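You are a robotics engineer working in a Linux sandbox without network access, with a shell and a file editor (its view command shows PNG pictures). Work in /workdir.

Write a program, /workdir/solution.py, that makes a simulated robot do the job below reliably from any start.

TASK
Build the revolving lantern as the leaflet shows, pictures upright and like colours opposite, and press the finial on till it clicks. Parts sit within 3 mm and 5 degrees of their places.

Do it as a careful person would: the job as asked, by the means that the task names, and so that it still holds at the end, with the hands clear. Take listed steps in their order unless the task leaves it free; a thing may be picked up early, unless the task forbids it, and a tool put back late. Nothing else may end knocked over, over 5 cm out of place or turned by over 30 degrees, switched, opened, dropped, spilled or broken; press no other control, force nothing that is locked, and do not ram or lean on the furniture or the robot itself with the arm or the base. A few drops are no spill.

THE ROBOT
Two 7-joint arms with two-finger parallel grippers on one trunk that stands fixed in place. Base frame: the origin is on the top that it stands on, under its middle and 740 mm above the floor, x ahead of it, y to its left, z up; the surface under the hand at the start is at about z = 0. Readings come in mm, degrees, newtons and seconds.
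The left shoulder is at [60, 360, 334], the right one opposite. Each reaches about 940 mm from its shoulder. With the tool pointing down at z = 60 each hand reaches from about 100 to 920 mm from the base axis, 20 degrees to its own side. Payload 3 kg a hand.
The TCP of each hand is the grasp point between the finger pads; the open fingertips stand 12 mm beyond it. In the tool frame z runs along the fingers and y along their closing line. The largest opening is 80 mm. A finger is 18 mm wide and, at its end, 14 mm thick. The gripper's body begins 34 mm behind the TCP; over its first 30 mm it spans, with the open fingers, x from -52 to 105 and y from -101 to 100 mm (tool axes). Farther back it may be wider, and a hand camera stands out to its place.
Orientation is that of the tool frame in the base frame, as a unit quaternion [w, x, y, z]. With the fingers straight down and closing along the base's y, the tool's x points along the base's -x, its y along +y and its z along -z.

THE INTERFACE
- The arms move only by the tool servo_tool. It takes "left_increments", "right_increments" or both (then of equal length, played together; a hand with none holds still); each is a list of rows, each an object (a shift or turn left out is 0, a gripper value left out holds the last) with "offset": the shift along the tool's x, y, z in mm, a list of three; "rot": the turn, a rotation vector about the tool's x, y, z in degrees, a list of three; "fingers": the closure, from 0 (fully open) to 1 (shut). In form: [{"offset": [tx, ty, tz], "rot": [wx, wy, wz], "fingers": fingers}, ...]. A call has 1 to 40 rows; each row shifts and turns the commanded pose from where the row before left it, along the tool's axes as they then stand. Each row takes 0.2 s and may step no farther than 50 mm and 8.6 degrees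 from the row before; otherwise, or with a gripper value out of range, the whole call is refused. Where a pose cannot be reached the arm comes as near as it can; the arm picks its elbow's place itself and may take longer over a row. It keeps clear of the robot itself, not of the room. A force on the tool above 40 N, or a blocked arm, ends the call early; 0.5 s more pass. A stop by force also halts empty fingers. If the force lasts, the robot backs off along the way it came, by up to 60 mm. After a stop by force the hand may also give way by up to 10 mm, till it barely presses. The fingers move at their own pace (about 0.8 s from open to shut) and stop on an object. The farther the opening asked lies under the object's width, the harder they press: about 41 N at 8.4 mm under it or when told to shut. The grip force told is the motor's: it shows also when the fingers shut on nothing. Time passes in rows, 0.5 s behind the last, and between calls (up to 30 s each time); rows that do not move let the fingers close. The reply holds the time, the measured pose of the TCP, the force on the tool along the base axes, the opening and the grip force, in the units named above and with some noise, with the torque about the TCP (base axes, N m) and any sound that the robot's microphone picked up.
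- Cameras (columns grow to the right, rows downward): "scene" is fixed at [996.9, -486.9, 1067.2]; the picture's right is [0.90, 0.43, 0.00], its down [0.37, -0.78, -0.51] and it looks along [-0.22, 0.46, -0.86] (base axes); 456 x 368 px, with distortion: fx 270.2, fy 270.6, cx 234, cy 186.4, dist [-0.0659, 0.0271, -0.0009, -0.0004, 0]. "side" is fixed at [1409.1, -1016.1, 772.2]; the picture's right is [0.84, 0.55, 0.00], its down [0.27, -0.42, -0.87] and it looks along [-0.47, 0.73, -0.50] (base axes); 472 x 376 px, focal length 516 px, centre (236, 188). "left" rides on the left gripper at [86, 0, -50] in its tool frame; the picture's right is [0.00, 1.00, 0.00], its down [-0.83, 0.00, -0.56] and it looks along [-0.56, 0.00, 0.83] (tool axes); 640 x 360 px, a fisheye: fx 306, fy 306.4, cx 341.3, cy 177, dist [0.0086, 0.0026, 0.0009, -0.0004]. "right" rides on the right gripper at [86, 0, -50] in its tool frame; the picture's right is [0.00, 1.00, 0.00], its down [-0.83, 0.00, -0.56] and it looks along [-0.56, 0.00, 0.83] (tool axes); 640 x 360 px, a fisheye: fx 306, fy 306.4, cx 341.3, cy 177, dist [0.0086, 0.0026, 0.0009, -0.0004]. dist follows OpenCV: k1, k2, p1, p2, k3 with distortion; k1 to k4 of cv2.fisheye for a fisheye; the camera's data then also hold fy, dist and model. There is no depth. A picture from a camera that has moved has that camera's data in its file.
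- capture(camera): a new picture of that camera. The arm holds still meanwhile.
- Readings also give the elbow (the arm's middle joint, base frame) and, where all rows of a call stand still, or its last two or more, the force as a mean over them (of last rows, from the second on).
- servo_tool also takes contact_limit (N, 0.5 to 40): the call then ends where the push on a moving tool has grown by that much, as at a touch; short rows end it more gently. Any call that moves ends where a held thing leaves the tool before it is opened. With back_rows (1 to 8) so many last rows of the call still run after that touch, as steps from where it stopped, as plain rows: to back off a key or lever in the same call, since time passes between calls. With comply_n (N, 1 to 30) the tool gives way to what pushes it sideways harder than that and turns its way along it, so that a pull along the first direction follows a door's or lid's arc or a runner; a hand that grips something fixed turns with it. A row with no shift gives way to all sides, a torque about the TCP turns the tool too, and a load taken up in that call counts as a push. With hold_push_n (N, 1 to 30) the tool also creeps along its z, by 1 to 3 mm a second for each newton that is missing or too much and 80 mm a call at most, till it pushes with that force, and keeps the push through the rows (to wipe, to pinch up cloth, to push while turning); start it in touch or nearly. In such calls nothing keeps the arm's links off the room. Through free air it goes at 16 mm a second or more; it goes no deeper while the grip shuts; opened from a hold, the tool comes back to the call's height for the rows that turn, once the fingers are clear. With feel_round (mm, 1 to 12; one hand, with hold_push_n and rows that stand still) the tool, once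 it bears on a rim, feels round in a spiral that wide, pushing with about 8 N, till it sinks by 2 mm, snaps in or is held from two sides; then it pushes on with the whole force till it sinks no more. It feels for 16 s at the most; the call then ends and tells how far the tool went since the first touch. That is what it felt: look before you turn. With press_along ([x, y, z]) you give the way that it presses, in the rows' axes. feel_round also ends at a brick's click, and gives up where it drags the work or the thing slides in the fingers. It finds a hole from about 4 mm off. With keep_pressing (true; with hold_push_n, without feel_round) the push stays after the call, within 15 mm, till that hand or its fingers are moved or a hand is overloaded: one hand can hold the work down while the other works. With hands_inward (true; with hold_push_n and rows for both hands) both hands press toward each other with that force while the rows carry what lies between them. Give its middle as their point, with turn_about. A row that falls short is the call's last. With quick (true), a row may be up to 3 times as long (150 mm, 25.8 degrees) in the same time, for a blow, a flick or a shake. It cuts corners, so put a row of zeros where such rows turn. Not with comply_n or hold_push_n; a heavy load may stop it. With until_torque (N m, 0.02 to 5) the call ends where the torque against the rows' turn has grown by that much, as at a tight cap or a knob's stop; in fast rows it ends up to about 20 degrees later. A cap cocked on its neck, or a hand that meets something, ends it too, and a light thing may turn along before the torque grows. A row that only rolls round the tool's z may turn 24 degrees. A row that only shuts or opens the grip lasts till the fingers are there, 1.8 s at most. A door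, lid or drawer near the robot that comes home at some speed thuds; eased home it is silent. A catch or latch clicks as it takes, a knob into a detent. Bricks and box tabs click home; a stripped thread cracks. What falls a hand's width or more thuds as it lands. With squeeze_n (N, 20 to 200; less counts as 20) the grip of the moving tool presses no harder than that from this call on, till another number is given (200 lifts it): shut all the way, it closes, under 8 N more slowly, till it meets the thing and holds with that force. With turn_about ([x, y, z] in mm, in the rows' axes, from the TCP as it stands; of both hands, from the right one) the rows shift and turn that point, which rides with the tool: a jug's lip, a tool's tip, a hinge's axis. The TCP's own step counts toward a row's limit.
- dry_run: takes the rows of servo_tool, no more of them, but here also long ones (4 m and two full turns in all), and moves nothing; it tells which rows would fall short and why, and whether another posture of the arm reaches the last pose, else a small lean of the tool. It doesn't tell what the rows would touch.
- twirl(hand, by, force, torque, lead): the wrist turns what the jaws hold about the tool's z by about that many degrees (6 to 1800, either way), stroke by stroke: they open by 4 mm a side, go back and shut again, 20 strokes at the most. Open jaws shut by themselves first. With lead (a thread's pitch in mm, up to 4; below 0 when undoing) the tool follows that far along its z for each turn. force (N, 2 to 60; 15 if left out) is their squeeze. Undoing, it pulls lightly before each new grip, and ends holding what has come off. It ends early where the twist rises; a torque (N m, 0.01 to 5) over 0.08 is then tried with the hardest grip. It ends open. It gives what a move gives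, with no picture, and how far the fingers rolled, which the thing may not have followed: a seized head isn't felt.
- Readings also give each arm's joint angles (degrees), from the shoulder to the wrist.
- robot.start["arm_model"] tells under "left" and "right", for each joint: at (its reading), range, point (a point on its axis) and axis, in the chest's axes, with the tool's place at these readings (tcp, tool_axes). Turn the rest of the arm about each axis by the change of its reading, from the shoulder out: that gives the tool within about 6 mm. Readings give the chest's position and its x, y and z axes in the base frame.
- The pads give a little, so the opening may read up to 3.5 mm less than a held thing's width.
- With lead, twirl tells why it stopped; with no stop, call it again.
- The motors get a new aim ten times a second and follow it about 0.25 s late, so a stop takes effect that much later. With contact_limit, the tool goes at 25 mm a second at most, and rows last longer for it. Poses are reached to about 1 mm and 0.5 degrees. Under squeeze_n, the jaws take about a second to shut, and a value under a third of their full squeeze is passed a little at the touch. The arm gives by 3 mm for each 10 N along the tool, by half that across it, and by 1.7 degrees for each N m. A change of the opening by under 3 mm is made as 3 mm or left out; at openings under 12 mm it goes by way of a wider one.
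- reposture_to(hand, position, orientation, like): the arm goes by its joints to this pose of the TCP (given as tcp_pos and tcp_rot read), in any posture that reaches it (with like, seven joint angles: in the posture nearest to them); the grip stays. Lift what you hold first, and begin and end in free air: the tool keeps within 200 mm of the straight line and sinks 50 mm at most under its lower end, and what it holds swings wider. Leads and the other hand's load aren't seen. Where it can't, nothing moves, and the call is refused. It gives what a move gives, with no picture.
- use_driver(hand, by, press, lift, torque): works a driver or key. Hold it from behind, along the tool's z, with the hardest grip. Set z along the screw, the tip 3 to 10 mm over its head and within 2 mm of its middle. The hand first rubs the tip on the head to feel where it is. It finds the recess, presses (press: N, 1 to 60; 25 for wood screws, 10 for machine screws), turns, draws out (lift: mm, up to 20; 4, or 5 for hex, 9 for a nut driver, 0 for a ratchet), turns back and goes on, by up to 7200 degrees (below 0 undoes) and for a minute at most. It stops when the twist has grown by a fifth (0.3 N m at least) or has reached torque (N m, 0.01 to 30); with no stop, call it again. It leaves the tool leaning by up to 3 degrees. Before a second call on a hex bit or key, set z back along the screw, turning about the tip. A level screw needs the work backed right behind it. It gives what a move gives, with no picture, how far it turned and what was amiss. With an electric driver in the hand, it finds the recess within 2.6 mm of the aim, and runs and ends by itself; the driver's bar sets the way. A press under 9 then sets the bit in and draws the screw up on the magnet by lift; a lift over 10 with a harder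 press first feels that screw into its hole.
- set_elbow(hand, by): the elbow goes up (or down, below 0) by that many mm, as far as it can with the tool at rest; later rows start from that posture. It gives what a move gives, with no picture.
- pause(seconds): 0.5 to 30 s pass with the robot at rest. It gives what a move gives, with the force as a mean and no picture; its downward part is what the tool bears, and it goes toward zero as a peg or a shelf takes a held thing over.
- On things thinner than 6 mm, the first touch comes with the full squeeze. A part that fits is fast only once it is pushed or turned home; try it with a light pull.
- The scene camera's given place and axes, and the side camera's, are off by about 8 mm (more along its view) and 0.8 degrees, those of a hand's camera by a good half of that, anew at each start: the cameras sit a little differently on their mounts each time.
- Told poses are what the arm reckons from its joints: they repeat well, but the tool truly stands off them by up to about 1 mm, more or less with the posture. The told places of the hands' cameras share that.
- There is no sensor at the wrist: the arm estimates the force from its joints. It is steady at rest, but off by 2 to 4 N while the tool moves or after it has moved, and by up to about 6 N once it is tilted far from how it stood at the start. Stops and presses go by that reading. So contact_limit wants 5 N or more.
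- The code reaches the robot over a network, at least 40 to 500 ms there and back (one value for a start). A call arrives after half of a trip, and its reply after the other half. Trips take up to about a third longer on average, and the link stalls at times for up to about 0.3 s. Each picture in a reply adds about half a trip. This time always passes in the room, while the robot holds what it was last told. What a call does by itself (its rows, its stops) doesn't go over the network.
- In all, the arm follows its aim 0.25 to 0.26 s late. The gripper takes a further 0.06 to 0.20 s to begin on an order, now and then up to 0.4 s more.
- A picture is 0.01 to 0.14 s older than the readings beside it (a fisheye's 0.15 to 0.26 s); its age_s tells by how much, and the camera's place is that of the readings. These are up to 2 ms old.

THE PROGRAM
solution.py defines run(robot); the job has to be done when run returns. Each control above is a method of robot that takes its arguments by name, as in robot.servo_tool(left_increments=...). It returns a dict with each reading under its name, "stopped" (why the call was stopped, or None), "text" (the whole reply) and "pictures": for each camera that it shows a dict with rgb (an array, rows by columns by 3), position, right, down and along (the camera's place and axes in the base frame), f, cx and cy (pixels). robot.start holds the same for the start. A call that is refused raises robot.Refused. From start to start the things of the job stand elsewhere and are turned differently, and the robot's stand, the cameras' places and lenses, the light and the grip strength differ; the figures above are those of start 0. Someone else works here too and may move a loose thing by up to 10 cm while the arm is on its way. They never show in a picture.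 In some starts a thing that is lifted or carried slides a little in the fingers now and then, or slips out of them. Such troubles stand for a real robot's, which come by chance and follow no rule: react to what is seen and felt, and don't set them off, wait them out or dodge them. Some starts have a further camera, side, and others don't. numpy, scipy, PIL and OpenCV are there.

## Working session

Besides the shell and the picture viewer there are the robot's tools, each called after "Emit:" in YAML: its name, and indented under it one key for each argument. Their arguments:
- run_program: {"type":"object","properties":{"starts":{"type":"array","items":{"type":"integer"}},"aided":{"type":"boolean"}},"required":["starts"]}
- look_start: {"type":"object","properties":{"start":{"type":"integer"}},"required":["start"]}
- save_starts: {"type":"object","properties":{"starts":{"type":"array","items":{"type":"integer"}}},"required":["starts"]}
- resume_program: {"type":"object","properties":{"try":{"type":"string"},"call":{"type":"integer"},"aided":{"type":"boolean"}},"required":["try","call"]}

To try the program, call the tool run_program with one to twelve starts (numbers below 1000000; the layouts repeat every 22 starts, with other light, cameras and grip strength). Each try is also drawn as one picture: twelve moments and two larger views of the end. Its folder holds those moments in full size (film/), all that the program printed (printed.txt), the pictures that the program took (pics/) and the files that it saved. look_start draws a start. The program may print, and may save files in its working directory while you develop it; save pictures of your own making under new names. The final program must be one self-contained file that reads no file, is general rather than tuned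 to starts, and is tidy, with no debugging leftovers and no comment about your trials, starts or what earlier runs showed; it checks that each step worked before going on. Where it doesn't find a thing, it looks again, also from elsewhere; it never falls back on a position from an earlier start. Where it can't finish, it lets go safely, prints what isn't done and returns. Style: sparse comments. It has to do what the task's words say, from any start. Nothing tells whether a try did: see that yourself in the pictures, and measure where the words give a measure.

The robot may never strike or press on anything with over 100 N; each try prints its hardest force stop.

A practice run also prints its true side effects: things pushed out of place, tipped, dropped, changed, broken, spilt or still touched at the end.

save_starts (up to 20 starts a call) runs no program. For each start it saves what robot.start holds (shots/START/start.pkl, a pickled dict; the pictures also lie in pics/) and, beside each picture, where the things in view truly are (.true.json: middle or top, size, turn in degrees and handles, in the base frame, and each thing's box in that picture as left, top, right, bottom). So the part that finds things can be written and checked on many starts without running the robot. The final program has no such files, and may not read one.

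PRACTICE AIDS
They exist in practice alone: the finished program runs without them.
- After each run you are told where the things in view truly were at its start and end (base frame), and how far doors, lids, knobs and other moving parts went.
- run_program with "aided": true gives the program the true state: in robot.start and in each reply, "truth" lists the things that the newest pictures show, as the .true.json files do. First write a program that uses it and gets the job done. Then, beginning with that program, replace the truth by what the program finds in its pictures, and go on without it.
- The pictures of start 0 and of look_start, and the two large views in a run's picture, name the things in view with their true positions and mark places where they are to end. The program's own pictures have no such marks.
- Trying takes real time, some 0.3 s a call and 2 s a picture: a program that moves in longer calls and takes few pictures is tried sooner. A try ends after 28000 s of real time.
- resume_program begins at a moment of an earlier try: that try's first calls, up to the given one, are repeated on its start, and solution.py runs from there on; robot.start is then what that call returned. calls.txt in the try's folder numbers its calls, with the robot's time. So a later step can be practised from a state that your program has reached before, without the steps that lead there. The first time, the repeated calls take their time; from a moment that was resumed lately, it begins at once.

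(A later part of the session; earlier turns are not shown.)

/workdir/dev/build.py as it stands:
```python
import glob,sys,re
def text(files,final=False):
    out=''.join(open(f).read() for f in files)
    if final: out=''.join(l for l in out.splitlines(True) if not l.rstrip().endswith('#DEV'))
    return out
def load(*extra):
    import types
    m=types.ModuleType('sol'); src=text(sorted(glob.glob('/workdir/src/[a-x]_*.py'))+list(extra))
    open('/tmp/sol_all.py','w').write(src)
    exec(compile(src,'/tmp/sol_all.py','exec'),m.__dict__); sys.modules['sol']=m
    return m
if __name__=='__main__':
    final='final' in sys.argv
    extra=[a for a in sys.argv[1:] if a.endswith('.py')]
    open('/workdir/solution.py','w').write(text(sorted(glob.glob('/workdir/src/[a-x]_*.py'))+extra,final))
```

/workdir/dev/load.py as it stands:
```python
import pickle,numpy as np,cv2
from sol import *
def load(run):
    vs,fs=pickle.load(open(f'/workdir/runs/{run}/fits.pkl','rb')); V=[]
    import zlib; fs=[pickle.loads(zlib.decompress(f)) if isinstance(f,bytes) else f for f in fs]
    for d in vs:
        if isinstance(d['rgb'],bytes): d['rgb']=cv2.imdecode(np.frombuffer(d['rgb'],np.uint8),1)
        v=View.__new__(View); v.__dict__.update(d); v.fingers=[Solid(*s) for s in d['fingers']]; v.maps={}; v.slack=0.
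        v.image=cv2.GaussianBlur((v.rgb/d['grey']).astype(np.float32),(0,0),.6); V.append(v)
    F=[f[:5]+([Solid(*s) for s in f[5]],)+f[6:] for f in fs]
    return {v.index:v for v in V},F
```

```bash
cd /workdir; sed -n 1320,1375p runs/063_start134/log.txt | cut -c1-220; echo ------; sed -n 990,1060p runs/063_start136/log.txt | cut -c1-220
```

```text
  [463 726.2] repos r  p[ 519.  -470.3  440.2] F[1.4 2.7 0.3] M[ 0.03  0.22 -0.09] g30.0  
ROUTE left 25 2
  [464 727.3] repos l  p[ 706.8 -123.7  217. ] F[-3.   1.6 -1. ] M[-0.12 -0.33 -0.05] g15.0  
  [465 729.5] repos l  p[787.6 101.3 190.3] F[-1.2 -0.3 -2.1] M[-0.04 -0.19 -0.03] g15.0  
  [466 732.4] repos l  p[792.8 327.2 167.6] F[-1.9 -1.2  0.6] M[ 0.1  -0.31 -0.12] g15.0  
  [467 733.5] pause l  p[792.9 327.3 167.8] F[-1.9 -1.2  0.5] M[ 0.1  -0.29 -0.11] g15.0  
  view 102 left
  fit 720 panel stand v[102] share 0.84 d[ 0.08  2.93 -0.    0.   -0.    0.26] at [805.75 335.9   -0.  ] yaw 120.9 lean 0.0
  fit 721 panel stand v[102] share 0.85 d[-0.2   2.9  -0.    0.   -0.    6.21] at [805.76 335.93  -0.  ] yaw 120.9 lean 0.0
  fit 722 panel stand v[102] share 0.84 d[ 0.38  2.93 -0.    0.   -0.   -5.72] at [805.74 335.88  -0.  ] yaw 120.9 lean 0.0
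  fit 723 panel stand v[102] share 0.85 d[ 0.09  6.9  -0.    0.   -0.    0.22] at [805.77 335.92  -0.  ] yaw 120.9 lean 0.0
  fit 724 panel stand v[102] share 0.84 d[ 0.08 -1.05 -0.    0.   -0.    0.26] at [805.74 335.89  -0.  ] yaw 120.9 lean 0.0
  fit 725 panel v[102] share 0.17 d[-0.54  0.26  0.    1.34 -0.    0.24] at [789.94 325.84   8.  ] yaw 121.1 lean 1.3
  fit 726 panel v[102] share 0.15 d[-0.61  0.25  0.    1.47 -0.    0.16] at [789.98 325.79   7.99] yaw 121.0 lean 1.0
  fit 727 panel v[102] share 0.79 d[-0.64  1.04 -0.    2.77 -0.    0.02] at [789.32 325.36   8.05] yaw 120.9 lean 5.3
  fit 728 panel v[102] share 0.10 d[-0.72  0.    0.    0.3  -0.    0.  ] at [790.24 325.82   8.  ] yaw 120.9 lean 4.7
  fit 729 panel v[102] share 0.78 d[-0.61  1.09 -0.    0.3  -0.    0.02] at [789.26 325.36   8.1 ] yaw 120.9 lean 5.3
  fit 730 panel v[102] share 0.53 d[-1.4  -0.09  0.    2.54 -0.   -0.07] at [794.11 327.34   8.  ] yaw 120.8 lean 2.5
  fit 731 panel v[102] share 0.06 d[-0.68 -0.06  0.    1.04 -0.   -0.01] at [793.71 327.94   8.  ] yaw 120.9 lean 1.5
  fit 732 panel v[102] share 0.53 d[-1.47  0.1   0.    0.14 -0.   -0.1 ] at [793.99 327.18   8.  ] yaw 120.8 lean 2.6
  fit 733 panel v[102] share 0.02 d[ 0.29  0.14 -0.   -0.33  0.    0.03] at [793.04 328.66   7.99] yaw 120.9 lean 5.3
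  fit 734 panel v[102] share 0.59 d[-1.87  0.33  0.   -2.23 -0.   -0.11] at [793.98 326.72   8.03] yaw 120.8 lean 2.8
  fit 735 panel v[102] share 0.11 d[-0.65 -0.74  0.    2.12 -0.   -0.47] at [787.41 324.21   8.  ] yaw 120.4 lean 2.1
  fit 736 panel v[102] share 0.11 d[-0.59 -1.19  0.    3.86 -0.   -0.76] at [787.77 324.49   8.05] yaw 120.1 lean 1.4
  fit 737 panel v[102] share 0.09 d[-0.54 -0.16  0.    0.76  0.   -0.19] at [786.86 324.01   7.99] yaw 120.7 lean 3.3
  fit 738 panel v[102] share 0.01 d[-0.47 -0.    0.   -0.   -0.   -0.  ] at [786.69 323.98   8.  ] yaw 120.9 lean 5.0
  fit 739 panel v[102] share 0.75 d[ 0.07 -1.17 -0.    1.22 -0.   -0.15] at [787.41 325.05   7.9 ] yaw 120.7 lean 6.2
  [469 737.1] servo l  p[796.9 330.4 135.7] F[ 1.6 -1.4 -0.3] M[ 0.16  0.11 -0.08] g15.0  
  [470 739.0] servo l {'contact_limit': 8} p[796.6 330.6 108.2] F[-1.3 -0.9 -3.9] M[ 0.18 -0.22 -0.05] g15.0  
  [471 740.0] servo l  p[791.5 325.8 107.9] F[-1.3  0.1 -1.4] M[ 0.03 -0.2  -0.18] g15.0  
  [472 741.1] servo l  p[790.2 325.7 107.6] F[-0.4  0.6 -0.5] M[ 0.08 -0.11 -0.16] g4.0  
  [473 742.7] servo l  p[790.9 325.9 132.5] F[-2.2  0.3 -2.8] M[-0.08 -0.32 -0.15] g2.9  
  [474 744.0] servo l  p[790.7 325.9 167.7] F[-1.  -1.1 -0.8] M[ 0.   -0.19 -0.14] g2.9  
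ROUTE left 25 4
  [475 745.9] repos l  p[791.4 320.8 232.5] F[-2.   0.8 -2.3] M[-0.11 -0.19 -0.03] g2.9  
  [476 747.1] repos l  p[783.2 303.5 265.1] F[-1.5  0.4 -2.1] M[-0.16 -0.26 -0.09] g2.9  
  [477 748.1] repos l  p[779.  217.4 291.5] F[-0.6  0.2 -1.2] M[-0.07 -0.1  -0.02] g2.9  
  [478 749.8] repos l  p[669.8 -41.4 273.2] F[-3.1 -3.  -0.9] M[ 0.19 -0.28 -0.16] g0.0 stopped (left hand): the held thing left the tool; the commanded pose is no 
TROUBLE the panel slipped out of the fingers
  [479 750.8] servo l  p[674.4 -34.5 273.4] F[-3.1 -0.1 -2.2] M[-0.06 -0.4  -0.05] g12.0  EXTRA {'heard': 'thud'}
  [480 751.6] servo l  p[674.5 -34.4 273.4] F[-3.   0.  -2.2] M[-0.07 -0.4  -0.06] g12.0  
  [481 752.8] pause l  p[674.5 -34.4 273.4] F[-2.9  0.  -2.1] M[-0.06 -0.41 -0.07] g12.0  
  view 103 left
ROUTE left 25 2
  [483 754.1] repos l  p[664.6 -33.  317.1] F[ 0.4  1.  -1.2] M[-0.14  0.01 -0.14] g12.0  
  [484 756.4] repos l  p[660.4 255.1 405.3] F[-3.1 -0.2 -2. ] M[-0.03 -0.37 -0.17] g12.0  
  [485 758.0] repos l  p[519.9 469.8 439.8] F[0.  1.5 0.1] M[-0.26  0.    0.01] g12.0  
ROUTE right 25 1
  [486 759.9] repos r  p[ 719.8 -160.   380.2] F[-0.2  1.7  2.7] M[-0.13  0.   -0.21] g30.0  
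  [487 761.0] pause r  p[ 719.6 -160.4  380.2] F[-0.2  0.7  2.6] M[-0.1   0.04 -0.13] g30.0  
  view 104 right
ROUTE right 25 1
  [489 763.1] repos r  p[ 758.6 -136.8  357.5] F[0.4 1.4 0.2] M[-0.12  0.01 -0.2 ] g30.0  
  [490 765.0] repos r  p[ 789.9 -109.8  340.8] F[-0.1  1.5  1.2] M[-0.03  0.02 -0.12] g30.0  
  [491 766.1] pause r  p[ 789.7 -109.8  340.6] F[-0.1  1.5  1.2] M[-0.04  0.02 -0.11] g30.0  
  view 105 right
------
  fit 501 panel v[85, 86] share 0.59 d[-1.12 -0.21 -1.13 -0.07  0.08 -0.15] at [581.5   44.3   17.53] yaw -9.8 lean 0.1
  fit 502 panel v[85, 86] share 0.59 d[-1.17 -0.46 -4.84 -0.18  0.16 -0.13] at [581.43  44.08  17.81] yaw -9.8 lean 0.2
  fit 503 panel v[85, 86] share 0.45 d[-1.9  -0.11 -2.27  0.06  1.14 -0.08] at [580.93  44.5   24.38] yaw -9.8 lean 1.1
  fit 504 panel v[85, 86] share 0.37 d[-1.68 -1.36 -4.44 -0.51  1.09 -0.06] at [581.02  43.34  26.22] yaw -9.7 lean 1.2
   CHECK 0.6 [-0.83 -0.16 -0.14] 0.10525882078955857
== panel3 call 374 t 617.1
PLANS [('panel#1', 'l', 0, 0.89), ('panel#2', 'l', 1, 0.93), ('panel#3', 'l', 2, 0.46)]
JOB panel#3 left 2 0.46 tilt 5
  [377 621.3] servo l  p[607.2  40.  164.5] F[ 0.5 -1.3 -0.1] M[ 0.08  0.01 -0.33] g15.0  
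ROUTE right 25 1
  [378 624.1] repos r  p[ 520.3 -470.   439.7] F[-0.2  0.7 -2.7] M[-0.06 -0.05 -0.03] g25.8  
ROUTE left 25 4
  [379 625.5] repos l  p[630.3   3.2 222.5] F[ 1.1 -0.4  0.9] M[-0.05  0.04 -0.05] g15.0  
  [380 627.6] repos l  p[709.  192.2 258.1] F[ 0.9 -1.1  1.4] M[ 0.07 -0.15 -0.14] g15.0  
  [381 629.2] repos l  p[761.  297.6 219.5] F[ 0.7 -1.7 -0.3] M[-0.12  0.05 -0.21] g15.0  
  [382 630.3] repos l  p[743.5 309.3 169.1] F[ 0.7 -1.3  1.8] M[ 0.07  0.24 -0.28] g15.0  
  [383 631.5] pause l  p[743.5 309.3 169.2] F[ 0.8 -1.3  1.9] M[ 0.06  0.23 -0.29] g15.0  
  view 87 left
  fit 505 panel stand v[87] share 0.72 d[-1.19  1.3  -0.    0.   -0.    0.4 ] at [793.38 339.96  -0.  ] yaw 97.7 lean 0.0
  fit 506 panel stand v[87] share 0.73 d[-1.26  1.19 -0.    0.   -0.    6.35] at [793.36 340.01  -0.  ] yaw 97.6 lean 0.0
  fit 507 panel stand v[87] share 0.70 d[-1.07  1.44 -0.    0.   -0.   -5.56] at [793.36 339.93  -0.  ] yaw 97.7 lean 0.0
  fit 508 panel stand v[87] share 0.72 d[-1.16  5.29 -0.    0.   -0.    0.37] at [793.39 339.98  -0.  ] yaw 97.6 lean 0.0
  fit 509 panel stand v[87] share 0.73 d[-1.19 -2.7  -0.    0.   -0.    0.41] at [793.38 339.95  -0.  ] yaw 97.7 lean 0.0
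  fit 510 panel v[87] share 0.15 d[ 0.91  0.8   0.   -3.11  0.   -0.49] at [737.46 333.33   8.  ] yaw 97.2 lean 3.1
  fit 511 panel v[87] share 0.89 d[ 0.74  0.36  0.   -2.9  -0.    0.01] at [737.92 333.22   7.98] yaw 97.7 lean 5.4
  fit 512 panel v[87] share 0.19 d[ 0.85  0.42  0.   -1.59  0.   -0.28] at [737.84 333.32   8.02] yaw 97.4 lean 0.9
  fit 513 panel v[87] share 0.90 d[ 0.72  0.31 -0.   -0.43 -0.    0.02] at [737.97 333.2    7.97] yaw 97.7 lean 5.4
  fit 514 panel v[87] share 0.20 d[ 0.9   0.64  0.   -3.52  0.   -0.41] at [737.63 333.34   8.06] yaw 97.3 lean 1.5
  fit 515 panel v[87] share 0.02 d[-0.03  0.12  0.   -1.19 -0.   -0.07] at [742.23 333.02   8.  ] yaw 97.6 lean 1.2
  fit 516 panel v[87] share 0.01 d[-0.01  0.01  0.    0.01  0.   -0.01] at [742.33 333.06   8.  ] yaw 97.7 lean 2.5
  fit 517 panel v[87] share 0.02 d[ 0.56  0.33  0.   -3.26  0.   -0.2 ] at [741.94 333.58   8.01] yaw 97.5 lean 0.8
  fit 518 panel v[87] share 0.54 d[-1.49  1.01 -0.   -2.23 -0.    0.2 ] at [741.54 331.46   7.91] yaw 97.9 lean 7.2
  fit 519 panel v[87] share 0.00 d[ 0.  0.  0. -0.  0.  0.] at [742.34 333.07   8.  ] yaw 97.7 lean 5.0
  fit 520 panel v[87] share 0.63 d[ 1.15 -1.65  0.   -4.32  0.    0.02] at [735.9  333.36   8.  ] yaw 97.7 lean 4.3
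  fit 521 panel v[87] share 0.67 d[ 1.07 -1.94  0.   -1.97  0.    0.01] at [736.19 333.32   8.08] yaw 97.7 lean 4.5
  fit 522 panel v[87] share 0.08 d[ 0.88 -0.13  0.   -0.64  0.    0.09] at [734.43 332.9    7.99] yaw 97.8 lean 1.9
  fit 523 panel v[87] share 0.69 d[ 0.99 -2.11  0.    0.45  0.    0.01] at [736.36 333.26   8.18] yaw 97.7 lean 4.5
  fit 524 panel v[87] share 0.09 d[ 0.97 -0.22  0.    0.31  0.    0.14] at [734.5  332.99   7.98] yaw 97.8 lean 5.3
  [385 634.4] servo l  p[730.6 307.1 135.9] F[ 1.3 -1.5  0.9] M[0.   0.19 0.03] g15.0  
  [386 636.3] servo l {'contact_limit': 8} p[731.7 307.5 107.9] F[ 0.2 -1.   2.2] M[ 0.13 -0.07 -0.06] g15.0  
  [387 637.6] servo l  p[742.4 307.7 109.3] F[ 0.2 -1.4 -0.1] M[-0.03  0.01 -0.2 ] g15.0  
  [388 638.9] servo l  p[742.4 308.1 109.3] F[ 0.  -1.5  0. ] M[ 0.02  0.06 -0.31] g4.0  
  [389 640.6] servo l  p[742.2 308.3 134.4] F[ 0.3 -0.7  0.4] M[ 0.06 -0.1  -0.17] g4.0  
  [390 641.9] servo l  p[742.1 307.4 169.1] F[ 0.1 -1.1  0.8] M[-0.07 -0.02 -0.12] g0.0 stopped in row 3 (left hand): the held thing left the tool; the commanded p 
TROUBLE the panel slipped out of the fingers
  [391 643.0] servo l  p[742.  307.5 169. ] F[ 0.1 -0.9  0.5] M[-0.08  0.   -0.06] g12.0  
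  [392 645.1] servo l  p[742.4 306.8 218.9] F[ 0.6 -1.2 -0.4] M[-0.14 -0.08 -0.11] g12.0  
  [393 646.3] pause l  p[742.4 307.1 218.6] F[ 0.6 -1.2 -0.3] M[-0.17 -0.08 -0.13] g12.0  
  view 88 left
ROUTE left 25 1
  [395 648.8] repos l  p[751.9 338.  219.7] F[ 1.7 -1.4 -0.2] M[ 0.05  0.18 -0.1 ] g12.0  
  [396 651.0] repos l  p[762.9 364.2 232.1] F[ 0.4 -1.9 -0.9] M[-0.06  0.15 -0.02] g12.0  
  [397 653.2] repos l  p[773.8 388.  257.6] F[-0.2 -2.  -0.5] M[ 0.07  0.11 -0.13] g12.0  
  [398 655.5] repos l  p[782.9 409.8 293.7] F[ 0.2 -2.5 -0.8] M[ 0.13  0.11 -0.08] g12.0  
  [399 657.7] repos l  p[790.2 430.2 339.7] F[ 0.3 -1.7 -2.2] M[ 0.04  0.   -0.25] g12.0  
  [400 659.0] pause l  p[790.2 430.  339.9] F[ 0.3 -1.7 -2.2] M[ 0.04  0.01 -0.25] g12.0  
  view 89 left
ROUTE left 25 1
  [402 661.3] repos l  p[761.2 454.8 355.6] F[ 0.8 -1.7 -0.6] M[ 0.13  0.27 -0.04] g12.0  
  [403 663.2] repos l  p[720.1 479.9 379.9] F[ 0.3 -0.9 -0.3] M[ 0.09 -0.02 -0.11] g12.0  
  [404 664.5] pause l  p[720.  480.1 380.3] F[ 0.2 -0.7 -0.3] M[ 0.15  0.03 -0.11] g12.0  
  view 90 left
  fit 525 panel v[88, 89, 90] share 0.32 d[-0.05 -0.5   0.    5.22  0.    0.25] at [738.88 332.56   8.  ] yaw 97.9 lean 5.2
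  fit 526 panel v[88, 89, 90] share 0.07 d[-0.01 -0.36  0.    3.67 -0.   -0.28] at [738.74 332.57   8.02] yaw 97.4 lean 1.2
  fit 527 panel v[88, 89, 90] share 0.33 d[ 0.01 -0.28  0.    2.87  0.    0.32] at [738.65 332.58   7.99] yaw 98.0 lean 5.4
  fit 528 panel v[88, 89, 90] share 0.08 d[ 0.02 -0.72 -0.    5.44 -0.   -0.01] at [739.08 332.65   8.06] yaw 97.7 lean 0.4
  fit 529 panel v[88, 89, 90] share 0.33 d[-0.03 -0.09  0.    0.55  0.    0.48] at [738.48 332.52   7.99] yaw 98.2 lean 5.6
  fit 530 panel v[88, 89, 90] share 0.34 d[-0.16 -0.34  0.    3.22  0.    0.43] at [742.7  332.95   8.  ] yaw 98.1 lean 3.2
  fit 531 panel v[88, 89, 90] share 0.32 d[-0.07 -0.51  0.    5.59  0.    0.25] at [742.85 333.07   8.02] yaw 97.9 lean 3.1
  fit 532 panel v[88, 89, 90] share 0.35 d[-0.25 -0.13  0.    0.9   0.    0.58] at [742.51 332.84   7.99] yaw 98.3 lean 3.4
  fit 533 panel v[88, 89, 90] share 0.07 d[-0.03 -0.28  0.    3.99 -0.    0.08] at [742.63 333.08   8.02] yaw 97.8 lean 1.0
```

```bash
cd /workdir; sed -n 1420,1440p runs/063_start131/log.txt | cut -c1-260; ls runs/063_start131 runs/063_start131/film; grep -n "slipped" runs/0[3-6]*/log.txt | cut -c1-120
```

```text
  fit 771 panel v[109] share 0.01 d[-0.    0.08  0.   -0.93  0.   -0.05] at [739.37 399.17   8.  ] yaw 85.2 lean 3.4
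  fit 772 panel v[109] share 0.06 d[-0.07  0.01  0.    0.06 -0.    0.07] at [739.43 399.1    8.  ] yaw 85.3 lean 2.6
  fit 773 panel v[109] share 0.01 d[ 0.03  0.04  0.   -0.43  0.    0.02] at [739.41 399.19   8.  ] yaw 85.3 lean 5.4
  fit 774 panel v[109] share 0.92 d[-0.99 -0.57  0.    0.77 -0.    0.06] at [739.93 398.13   7.95] yaw 85.3 lean 5.8
  [499 827.6] servo l  p[749.8 397.3 138.5] F[-0.9  2.3 -1.8] M[-0.21 -0.05  0.37] g15.0  
  [500 829.5] servo l {'contact_limit': 8} p[750.5 397.4 109.7] F[0.  2.2 1.1] M[-0.03  0.01  0.21] g15.0  
  [501 830.6] servo l  p[743.2 397.5 111.1] F[-0.9  2.6 -0.2] M[-0.15 -0.09  0.21] g15.0  
  [502 831.8] servo l  p[743.3 397.5 111.1] F[-1.1  2.6 -0.1] M[-0.15 -0.09  0.23] g4.0  
  [503 833.5] servo l  p[743.  397.8 135.6] F[-2.3  2.3 -2. ] M[-0.13 -0.19  0.23] g4.0  
  [504 834.8] servo l  p[743.  397.8 170.5] F[-0.8  0.6 -2.4] M[-0.05 -0.03  0.15] g4.0  
ROUTE left 25 3
  [505 836.8] repos l  p[745.  392.6 236. ] F[-0.9  2.1 -1.2] M[-0.16 -0.09  0.25] g4.0  
  [506 838.9] repos l  p[737.2 150.3 300.5] F[-2.5  2.7 -1.6] M[-0.23 -0.22  0.18] g0.0 stopped (left hand): the held thing left the tool; the commanded pose is no EXTRA {'heard': 'thud'}
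TROUBLE the panel slipped out of the fingers
  [507 840.0] servo l  p[737.3 150.5 300.4] F[-2.5  2.6 -1.6] M[-0.23 -0.22  0.18] g12.0  
  [508 840.9] servo l  p[737.3 150.5 300.4] F[-2.5  2.7 -1.5] M[-0.23 -0.22  0.19] g12.0  
  [509 842.1] pause l  p[737.3 150.5 300.4] F[-2.6  2.7 -1.6] M[-0.24 -0.22  0.19] g12.0  
  view 110 left
ROUTE left 25 2
  [511 843.6] repos l  p[736.5 149.7 361.5] F[-0.2  1.5 -1.1] M[-0.08 -0.08  0.18] g12.0  
  [512 845.2] repos l  p[719.9 159.9 379.6] F[-1.1  1.4 -0.9] M[-0.14 -0.16  0.02] g12.0  
runs/063_start131:
calls.txt
cp_drum0.pkl
cp_light0.pkl
cp_post0.pkl
cp_post1.pkl
cp_post2.pkl
cp_post3.pkl
cp_spindle0.pkl
cp_survey.pkl
film
film.png
fits.pkl
log.txt
pics
printed.txt
solution.py
text.txt

runs/063_start131/film:
00_0s.png
01_36s.png
02_60s.png
03_123s.png
04_177s.png
05_223s.png
06_316s.png
07_394s.png
08_542s.png
09_750s.png
10_835s.png
11_972s.png
runs/047_start55/log.txt:1765:TROUBLE the finial slipped out of the fingers
runs/048_start59/log.txt:100:TROUBLE the finial slipped out of the fingers
runs/048_start67/log.txt:965:TROUBLE the panel slipped out of the fingers
runs/048_start77/log.txt:782:TROUBLE the post slipped out of the fingers
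runs/059_start86/log.txt:1777:TROUBLE the roof slipped out of the fingers
runs/060_start117/log.txt:254:TROUBLE the light slipped out of the fingers
runs/062_start122/log.txt:1475:TROUBLE the roof slipped out of the fingers
runs/063_start131/log.txt:1433:TROUBLE the panel slipped out of the fingers
runs/063_start134/log.txt:1358:TROUBLE the panel slipped out of the fingers
runs/063_start135/log.txt:659:TROUBLE the post slipped out of the fingers
runs/063_start135/log.txt:2077:TROUBLE the finial slipped out of the fingers
runs/063_start136/log.txt:1034:TROUBLE the panel slipped out of the fingers
runs/063_start137/log.txt:982:TROUBLE the post slipped out of the fingers
```

```bash
cd /workdir; cat src/i_body.py src/c_parts.py
```

```text
# ---------------------------------------------------------------- moving and looking

Load = namedtuple('Load', 'name in_hand start carrier origin')
# Tool poses (point, heading, tilt, spin) from which the right hand looks the table over; the left mirrors them.
SURVEY = (((700, -200, 390), 0, 0, -100), ((600, -330, 400), 0, -15, 180), ((720, -480, 380), 0, 0, 90),
          ((720, -160, 380), 10, 5, 100), ((790, -110, 340), 15, 25, 15), ((790, -430, 340), 0, 25, 0))
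PARKING = ((520, -470, 440), 0, 0, 90)


class Body:
    """The robot with what it knows of its surroundings."""

    def __init__(self, robot):
        self.robot, self.state = robot, robot.start
        self.arms = {hand: Arm(hand, self.state['chest position']) for hand in HANDS}
        self.scene, self.clutter = Scene(), []
        self.loads, self.aims, self.clicked = dict.fromkeys(HANDS), {}, False
        self.mounts = {hand: np.eye(4) for hand in HANDS}
        self.greys = {hand: np.full(3, 128.) for hand in HANDS}

    def call(self, control, **arguments):
        try:
            self.state = getattr(self.robot, control)(**arguments)
        except self.robot.Refused as refusal:
            raise Refusal(f'a move was refused: {refusal}')
        self.clicked |= any(sound in str(self.state.get('heard')) for sound in ('snap', 'click'))
        return self.state['stopped']

    def tool(self, hand):
        T = moved(np.eye(4), self.state[hand + '_tcp_pos'])
        T[:3, :3] = Rotation.from_quat(np.roll(self.state[hand + '_tcp_rot'], -1)).as_matrix()
        return T

    def joints(self, hand):
        return self.arms[hand].from_readings(self.state[hand + '_joint angles'])

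    def gap(self, hand):
        return self.state[hand + '_finger_gap']

    def force(self, hand):
        return np.array(self.state[hand + '_ft_force'], float)

    def held(self, hand):
        return self.tool(hand) @ self.loads[hand].in_hand

    def obstacles(self, but=(), scene=None):
        return (scene or self.scene).solids(but) + self.clutter + [TABLE, box(200, 900, 0, 130, 245)]

    def bulk(self, hand, q, margin=0.):
        """Solids that cover an arm and its hand."""
        balls = self.arms[hand].balls(q, [(0, -55, -50, 75), (0, 55, -50, 75), (50, 0, -60, 75)]).reshape(-1, 4)
        return [ball(r + margin, 0)._replace(pose=pose(x, y, z)) for x, y, z, r in balls]

    def glide(self, hand, T, speed=150., gap=None, **options):
        """Moves the tool straight to T or, with a contact limit, till it touches."""
        change = inv(self.tool(hand)) @ T
        shift, turn = change[:3, 3], rotvec(change[:3, :3])
        n = int(max(np.linalg.norm(shift) / (.2 * speed), np.linalg.norm(turn) / 6)) + 1
        rows = [{'offset': (shift @ twist(np.r_[0, 0, 0, turn * i / n])[:3, :3] / n).tolist(),
                 'rot': (turn / n).tolist()} for i in range(n)]
        if gap is not None:
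            rows[0]['fingers'] = 1 - gap / 80
        for i in range(0, n, 40):
            stopped = self.call('servo_tool', **{hand + '_increments': rows[i:i + 40]}, **options)
            if stopped and 'contact_limit' not in options:
                raise Failed(f'the {hand} arm was stopped: {stopped}')
            if stopped:
                return stopped

    def nudge(self, hand, shift, speed=150., **options):
        return self.glide(hand, moved(self.tool(hand), shift), speed, **options)

    def fingers(self, hand, gap, **options):
        self.call('servo_tool', **{hand + '_increments': [{'fingers': 1 - gap / 80}]}, **options)

    def travel(self, hand, goal):
        """Takes the arm to the joint pose by a clear way."""
        arm, load = self.arms[hand], self.loads[hand]
        balls = arm.hand_balls(self.gap(hand))
        if load:
            # It may slide down in the fingers.
            shapes = [solids_of(load.name, moved(load.in_hand, -sag * self.tool(hand)[2, :3])) for sag in (0, 14)]
            balls = np.vstack([balls, *map(cover, shapes)])
        solids, self.aims[hand] = self.obstacles() + self.bulk(OTHER[hand], self.joints(OTHER[hand])), goal
        for margin in (25, 12, 4):
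            legs = route(arm, self.joints(hand), goal, balls, solids, margin)
            if legs:
                break
        else:
            raise NoWay(f'the {hand} arm finds no clear way')
        log('ROUTE', hand, margin, len(legs) - 1)  #DEV
        # Given a long leg at once, the robot would choose a way of its own.
        for a, b in zip(legs, legs[1:]):
            for q in np.linspace(a, b, int(np.abs(b - a).max()) + 2)[1:]:
                self.swing(hand, q)

    def swing(self, hand, q, halvings=3):
        """Goes straight to a joint pose; a way that is refused as a whole is taken in halves."""
        T = self.arms[hand].frames(q)[0, 7]
        try:
            stopped = self.call('reposture_to', hand=hand, position=T[:3, 3].tolist(), like=self.arms[hand].to_readings(q),
                                orientation=np.roll(Rotation.from_matrix(T[:3, :3]).as_quat(), 1).tolist())
        except Refusal:
            log('NOTE refused', halvings)  #DEV
            if not halvings:
                raise
            self.swing(hand, (self.joints(hand) + q) / 2, halvings - 1)
            return self.swing(hand, q, halvings - 1)
        if stopped:
            raise Failed(f'the {hand} arm was stopped on its way: {stopped}')

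    def posture(self, hand, point, heading, tilt, spin):
        s = self.arms[hand].side
        T = tool_pose(np.multiply(point, [1, s, 1]), heading * s, tilt, spin * s)
        return self.arms[hand].solve(T[None], np.zeros(1))[0]

    def park(self, hand):
        q = self.posture(hand, *PARKING)
        if np.abs(q - self.joints(hand)).max() > .1:
            try:
                self.travel(hand, q)
            except NoWay:
                self.travel(OTHER[hand], self.posture(OTHER[hand], *PARKING))
                self.travel(hand, q)

    def approach(self, hand, goal):
        """Travels once the other arm is out of the way."""
        self.park(OTHER[hand])
        self.travel(hand, goal)

    def look(self, hand, past_load=True, settle=True):
        if settle:
            self.call('pause', seconds=.5)
        view = View(self.robot.capture(camera=hand)['pictures'][hand], hand, self.tool(hand), self.gap(hand))
        view.pose = view.told @ self.mounts[hand]
        self.greys[hand] = view.balance(self.greys[hand])
        if past_load and self.loads[hand]:
            view.fingers += solids_of(self.loads[hand].name, self.held(hand))
        return view

    def survey(self):
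        views = []
        for hand in HANDS:
            for viewpoint in SURVEY:
                self.approach(hand, self.posture(hand, *viewpoint))
                views.append(self.look(hand))
        return views

    def get_bearings(self):
        """Rises clear of the table, looks it over, sets the cameras' mounts right and finds all parts."""
        for hand in HANDS:
            self.nudge(hand, UP * max(0, 420 - self.tool(hand)[2, 3]), 220, gap=80)
        self.scene.poses['unknown'] = pose()
        self.park('right')
        views = self.survey()
        del self.scene.poses['unknown']
        self.mounts = calibrate(views)
        for v in views:
            v.pose = v.told @ self.mounts[v.hand]
        self.scene.find_leaflets(views)
        for kind in LOOSE:
            if kind in ('base', 'finial'):
                maps = Maps(views, self.scene.solids(), y_range=(-680, 640))
            if not self.scene.find(kind, views, maps):
                raise Failed(f'the {kind} is nowhere to be seen')
        self.clutter = Maps(views, self.scene.solids(), (500, 920), (-560, 560)).clutter()
        return views


# ---------------------------------------------------------------- parts

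def box(hx, hy, z0, z1, x=0., y=0., paint=None):
    return Solid('box', pose(x, y, (z0 + z1) / 2), np.array([hx, hy, (z1 - z0) / 2]), paint)


def rod(r, z0, z1, paint=None):
    return box(r, r, z0, z1, paint=paint)._replace(form='rod')


def ball(r, z, paint=None):
    return box(r, r, z - r, z + r, paint=paint)._replace(form='ball')


def slope(x0, z0, x1, z1, half_width, paint=None):
    T = pose((x0 + x1) / 2, 0, (z0 + z1) / 2, pitch=np.degrees(np.arctan2(x1 - x0, z1 - z0)))
    return Solid('box', T, np.array([2, half_width, np.hypot(x1 - x0, z1 - z0) / 2]), paint)


CORNERS = ((53, 53), (-53, 53), (-53, -53), (53, -53))
POST_SLOTS = (-40, 0, 40, 80)
PANEL_SLOTS = (-55.5, -18.5, 18.5, 55.5)

# A part has its origin in the middle of its lowest face; the outlines of painted solids are looked for.
SHAPES = {
    'base': [box(70, 70, 0, 18, paint='lacquer'), rod(24.5, 18, 21.8, 'lacquer'), rod(24.5, 21.8, 22, 'gold')]
    + [box(4.5, 4.5, 18, 18.05, x, y, 'dark') for x, y in CORNERS],
    'light': [rod(20, 0, 16.5), rod(20, 16.5, 18, 'ivory'), rod(3.3, 18, 18.05, 'dark')],
    'spindle': [rod(3, 0, 81, 'wood'), rod(7, 12, 27, 'wood')],
    'drum': [rod(34, 0, 54), rod(33, 54, 54.1, 'fan'), rod(7, 54, 72, 'red')],
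    'post': [box(4, 4, 5, 127, paint='wood'), box(3, 3, 1, 131, paint='vague'), box(2, 2, 0, 132, paint='wood'),
             box(7.8, 7.8, 11, 121, paint='wood')],
    'panel': [box(48, 2, 0, 109, paint='print'), box(48, 2, 108.9, 109.05, paint='red')],
    'frame': [box(70, 16.85, 0, 12, 0, s, 'lacquer') for s in (-53.15, 53.15)]
    + [box(16.85, 70, 0, 12, s, 0, 'lacquer') for s in (-53.15, 53.15)]
    + [box(4.8, 4.8, 12, 12.05, x, y, 'dark') for x, y in CORNERS],
    'roof': [box(35, 35, 0, 10), box(63, 63, 10, 12.8, paint='green'), box(50, 50, 12, 19, paint='vague'),
             box(31, 31, 19, 29, paint='vague'), box(15, 15, 29, 37, paint='vague'),
             box(13, 13, 35.5, 53, paint='maroon'), rod(2.9, 53, 59, 'gold'), rod(2.9, 59, 61, 'vague')],
    'finial': [ball(9.9, 9.95, 'wood'), ball(6.6, 21.3, 'wood'), ball(3, 26, 'wood'), rod(9.3, 0, 3.4, 'wood'),
               rod(10.2, 2.4, 10, 'wood')],
    'post stand': [box(100, 30, 0, 18, paint='wood')],
    'panel stand': [box(45, 75, 0, 26, paint='wood')],
    'unknown': [box(260, 1200, 0, 270, 700)],
    'leaflet': [slope(95, 1, -55, 264, 210, 'paper'), slope(-94, 0, -57, 262, 128),
                box(96, 210, 0, 4, paint='paper')],
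}
# Flat marks that are looked for as well.
MARKS = {'panel': [mark for y in (-2, 2) for s in (-1, 1) for mark in (
             box(0, 0, 5.2, 103.8, 40.7 * s, y, 'line'), box(40.7, 0, *[54.5 + 49.3 * s] * 2, 0, y, 'line'))],
         'roof': [mark for a in (-13, 13) for b in (-6.1, 0, 6.1) for mark in (
             box(.05, 1.2, 39.1, 49.1, a, b, 'slit'), box(1.2, .05, 39.1, 49.1, b, a, 'slit'))],
         'finial': [rod(3.2, -.05, 0, 'black')]}
LOOKS = {kind: shape + MARKS.get(kind, []) for kind, shape in SHAPES.items()}


def kind_of(name):
    return name.split('#')[0]


def middle_of(kind):
    return UP * SHAPES[kind][0].pose[2, 3]


def footing(kind, T):
    """The level frame in the middle of a part that is pitched over."""
    return pose(*apply(T, middle_of(kind)), np.degrees(np.arctan2(-T[0, 1], T[1, 1])))


def upended(kind, T):
    return T @ pose(*2 * middle_of(kind), roll=180)


def placed(T, solids):
    return [s._replace(pose=T @ s.pose) for s in solids]


def solids_of(name, T):
    return placed(T, SHAPES[kind_of(name)])
```

```bash
cd /workdir; cat dev/fv.py; ls dev
```

```text
import build,sys
build.load()
from load import *
from meas import sheet
def draw(v,kind,T,others,scale=3,pad=12,reach=3,full=False,raw=False):
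    im=cv2.resize(v.rgb[:,:,::-1],None,fx=scale,fy=scale,interpolation=cv2.INTER_CUBIC)
    P,px,n,pa=visible_outline(v,placed(T,LOOKS[kind] if isinstance(kind,str) else [Solid(*s) for s in kind]),others)
    if len(P) and not raw:
        off,sure=trace(v,px,n,pa,reach)
        for p,o,s in zip(px,off,sure):
            c=(0,255,0) if s>.4 and abs(o)<1 else (0,255,255) if s>.4 else (255,0,255)
            cv2.circle(im,tuple(np.rint(((p+.5)*scale-.5)*4).astype(int)),4,c,-1,cv2.LINE_AA,2)
    if not full:
        if not len(P): px=v.project(T[:3,3])[None]
        a=np.maximum(px.min(0)-pad,0)*scale; b=(px.max(0)+pad)*scale
        im=im[int(a[1]):int(b[1]),int(a[0]):int(b[0])]
    return np.ascontiguousarray(im[::-1,::-1])
if __name__=='__main__':
    V,F=load(sys.argv[1]); ims=[]; scale=3
    for a in sys.argv[2:]:
        if a[0]=='x': scale=float(a[1:]); continue
        if a[0]=='v': im=np.ascontiguousarray(cv2.resize(V[int(a[1:])].rgb[::-1,::-1,::-1],None,fx=scale,fy=scale,interpolation=cv2.INTER_CUBIC))
        else:
            f=F[int(a.rstrip('ro'))]; im=draw(V[f[0][0 if 'o' in a else -1]],f[1] if f[1] in SHAPES else f[8],f[3],f[5],scale,raw=a[-1]=='r')
        cv2.putText(im,a,(3,14),0,.5,(255,0,0),2); ims.append(im)
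    sheet(ims,W=1600)
build.py
cp.py
cpb.py
data.py
det.py
det2.py
det3.py
det4.py
dims.py
draw.py
e1.py
e10.py
e11.py
e12.py
e13.py
e14.py
e15.py
e16.py
e2.py
e3.py
e4.py
e5.py
e6.py
e7.py
e8.py
e9.py
est.py
ev.sh
ev2.sh
exp.py
feas.py
feas2.py
feas3.py
feas4.py
feas5.py
fv.py
hooks.py
kin.py
lg.sh
lib0.py
load.py
m1.py
m2.py
m3.py
m4.py
m5.py
m6.py
m7.py
meas.py
mem.py
mk.sh
mock.py
montage.py
par.sh
plan1.py
res.py
show.py
src_060
src_062
st.py
sub.py
t1.py
t10.py
t11.py
t12.py
t13.py
t14.py
t15.py
t16.py
t17.py
t18.py
t2.py
t3.py
t4.py
t40.py
t41.py
t42.py
t43.py
t44.py
t45.py
t46.py
t5.py
t50.py
t51.py
t52.py
t53.py
t54.py
t55.py
t56.py
t57.py
t6.py
t60.py
t61.py
t62.py
t63.py
t64.py
t65.py
t66.py
t67.py
t68.py
t69.py
t7.py
t70.py
t8.py
t9.py
tab.py
tab2.py
top.py
vis.py
world0.py
x1.py
x10.py
x2.py
x3.py
x4.py
x5.py
x6.py
x7.py
x8.py
x9.py
x9a.py
x9b.py
```

View /workdir/runs/063_start134/film.png

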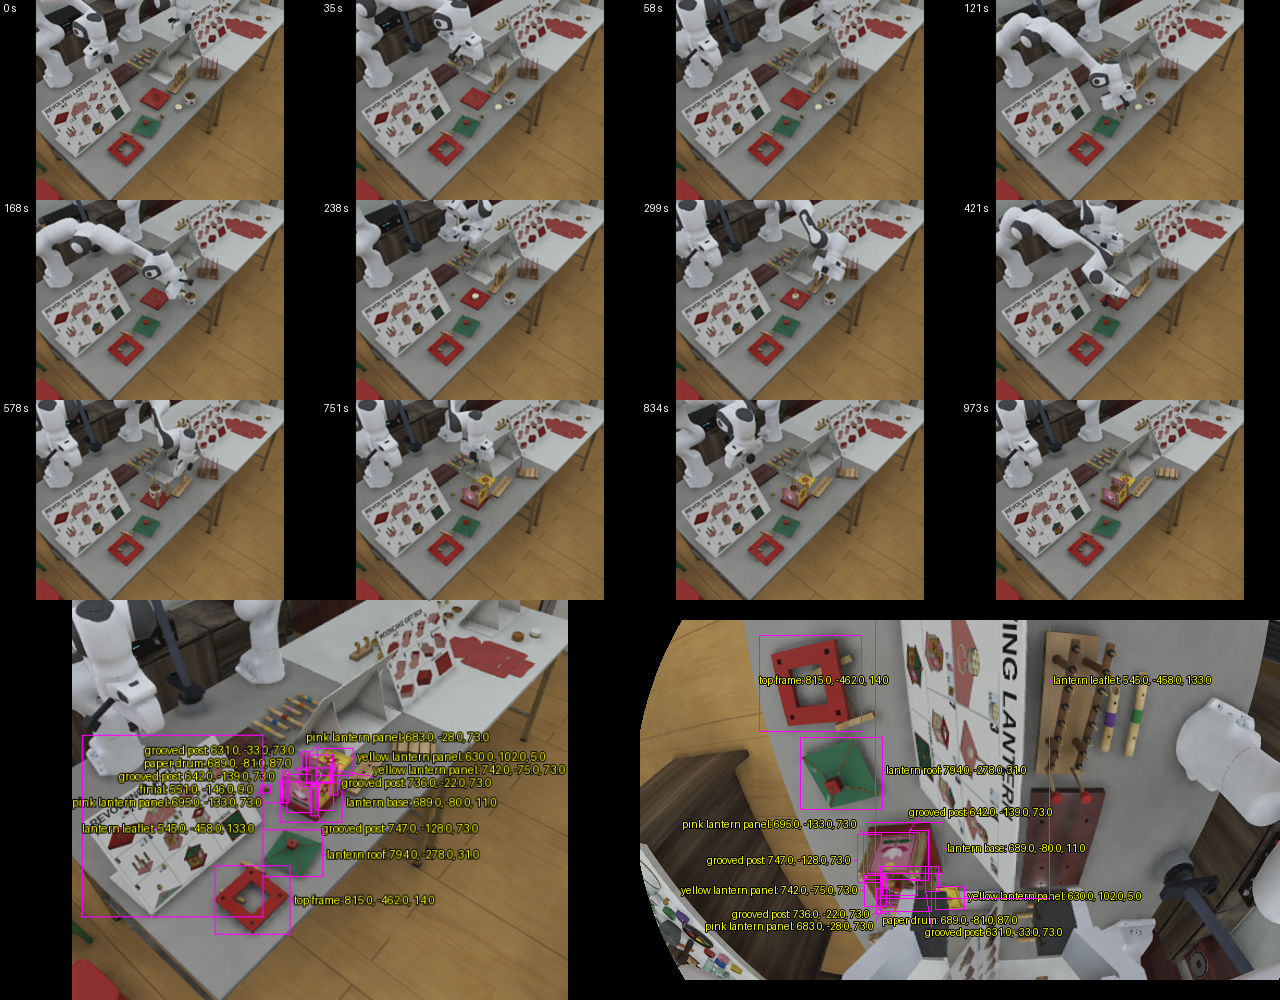

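```bash
cd /workdir/dev; cat load.py; grep -n "  view" ../runs/063_start134/log.txt | sed -n '104,112p'; grep -n "  view" ../runs/063_start131/log.txt | tail -8;  grep -n "  view" ../runs/063_start136/log.txt | tail -8; python fv.py 063_start134 x1.2 v103 v104 v105 v106 v107 v108
```

```text
import pickle,numpy as np,cv2
from sol import *
def load(run):
    vs,fs=pickle.load(open(f'/workdir/runs/{run}/fits.pkl','rb')); V=[]
    import zlib; fs=[pickle.loads(zlib.decompress(f)) if isinstance(f,bytes) else f for f in fs]
    for d in vs:
        if isinstance(d['rgb'],bytes): d['rgb']=cv2.imdecode(np.frombuffer(d['rgb'],np.uint8),1)
        v=View.__new__(View); v.__dict__.update(d); v.fingers=[Solid(*s) for s in d['fingers']]; v.maps={}; v.slack=0.
        v.image=cv2.GaussianBlur((v.rgb/d['grey']).astype(np.float32),(0,0),.6); V.append(v)
    F=[f[:5]+([Solid(*s) for s in f[5]],)+f[6:] for f in fs]
    return {v.index:v for v in V},F
1362:  view 103 left
1370:  view 104 right
1375:  view 105 right
1426:  view 106 left
1476:  view 107 left
1531:  view 108 right
1581:  view 109 right
1653:  view 110 left
1688:  view 111 left
1403:  view 109 left
1437:  view 110 left
1442:  view 111 left
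1447:  view 112 left
1530:  view 113 left
1610:  view 114 left
1692:  view 115 right
1773:  view 116 left
1007:  view 87 left
1038:  view 88 left
1046:  view 89 left
1051:  view 90 left
1118:  view 91 left
1183:  view 92 left
1249:  view 93 left
1315:  view 94 right
```

View /workdir/view/v.png

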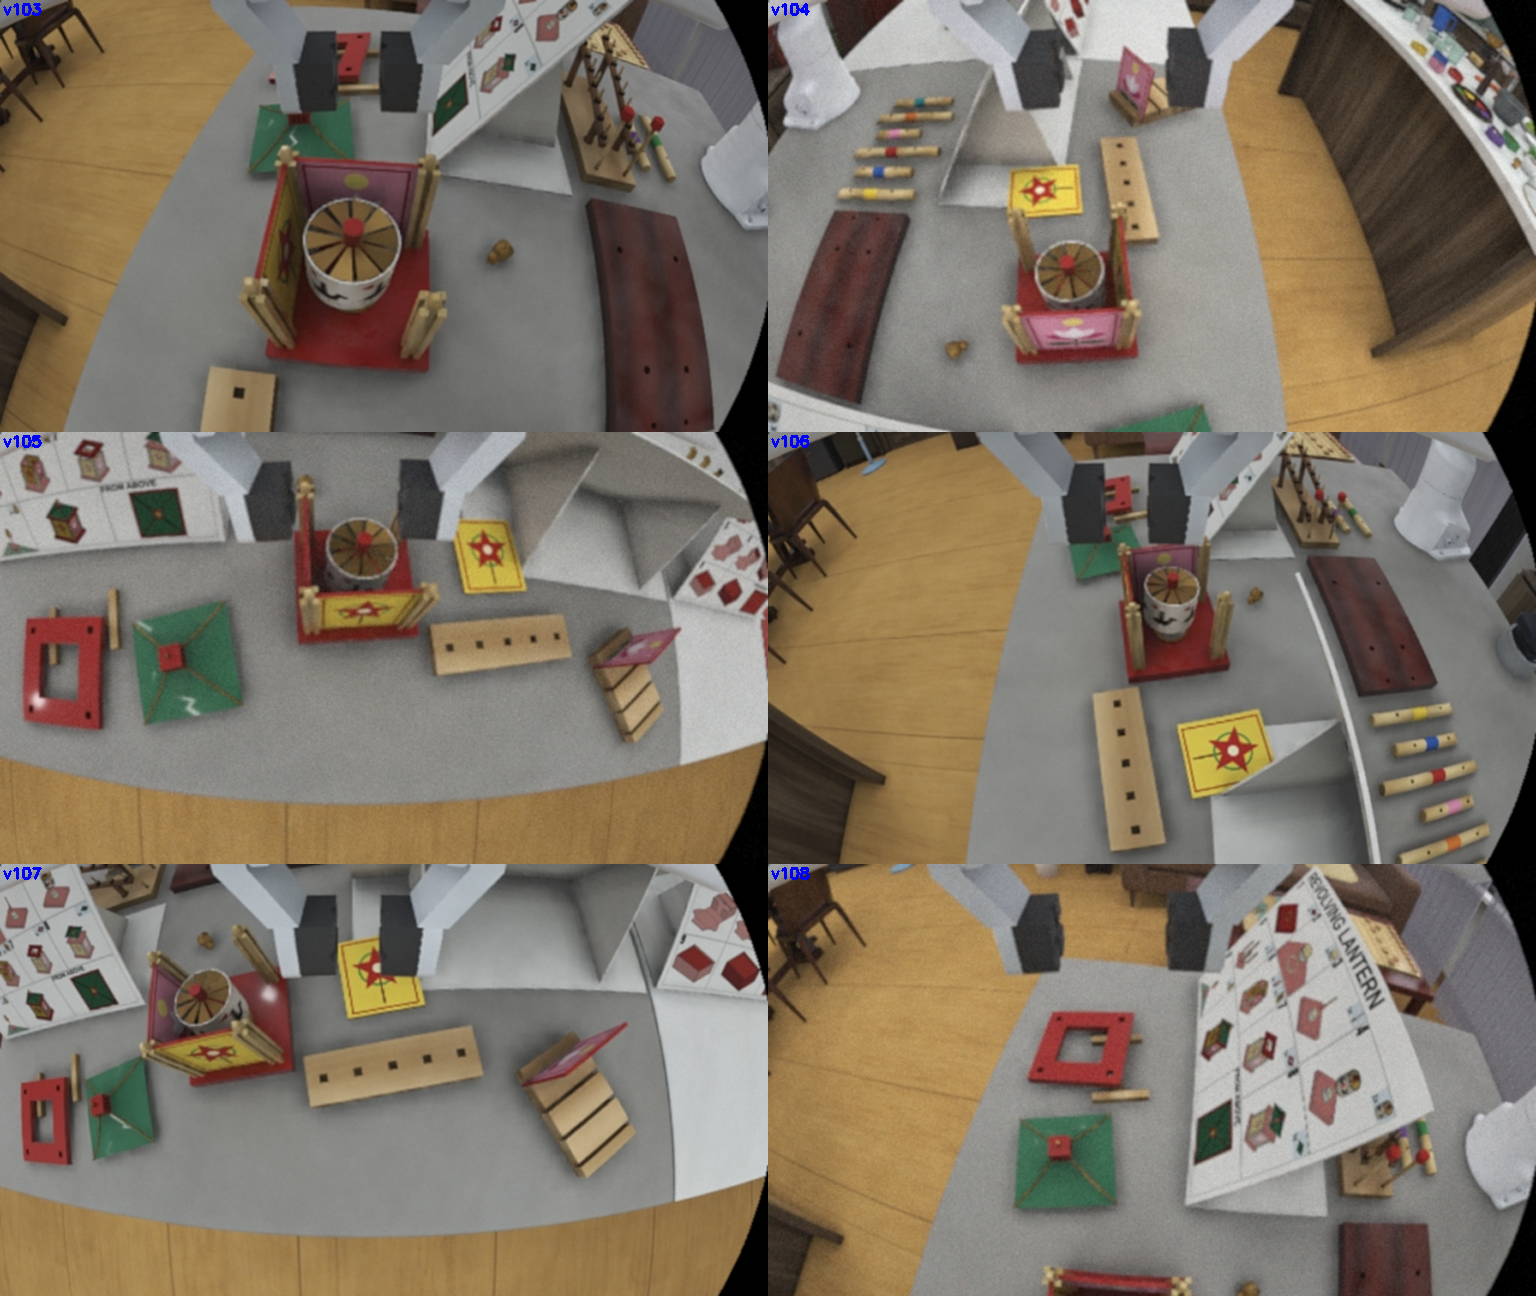

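```bash
cd /workdir/dev; python fv.py 063_start131 x1.2 v110 v111 v113 v115; cp ../view/v.png ../view/v1.png; python fv.py 063_start136 x1.2 v88 v89 v90 v92; python -c "
import cv2,numpy as np
a=cv2.imread('../view/v1.png');b=cv2.imread('../view/v.png');cv2.imwrite('../view/v.png',np.vstack([a,b]))"
```

```text
(no output)
```

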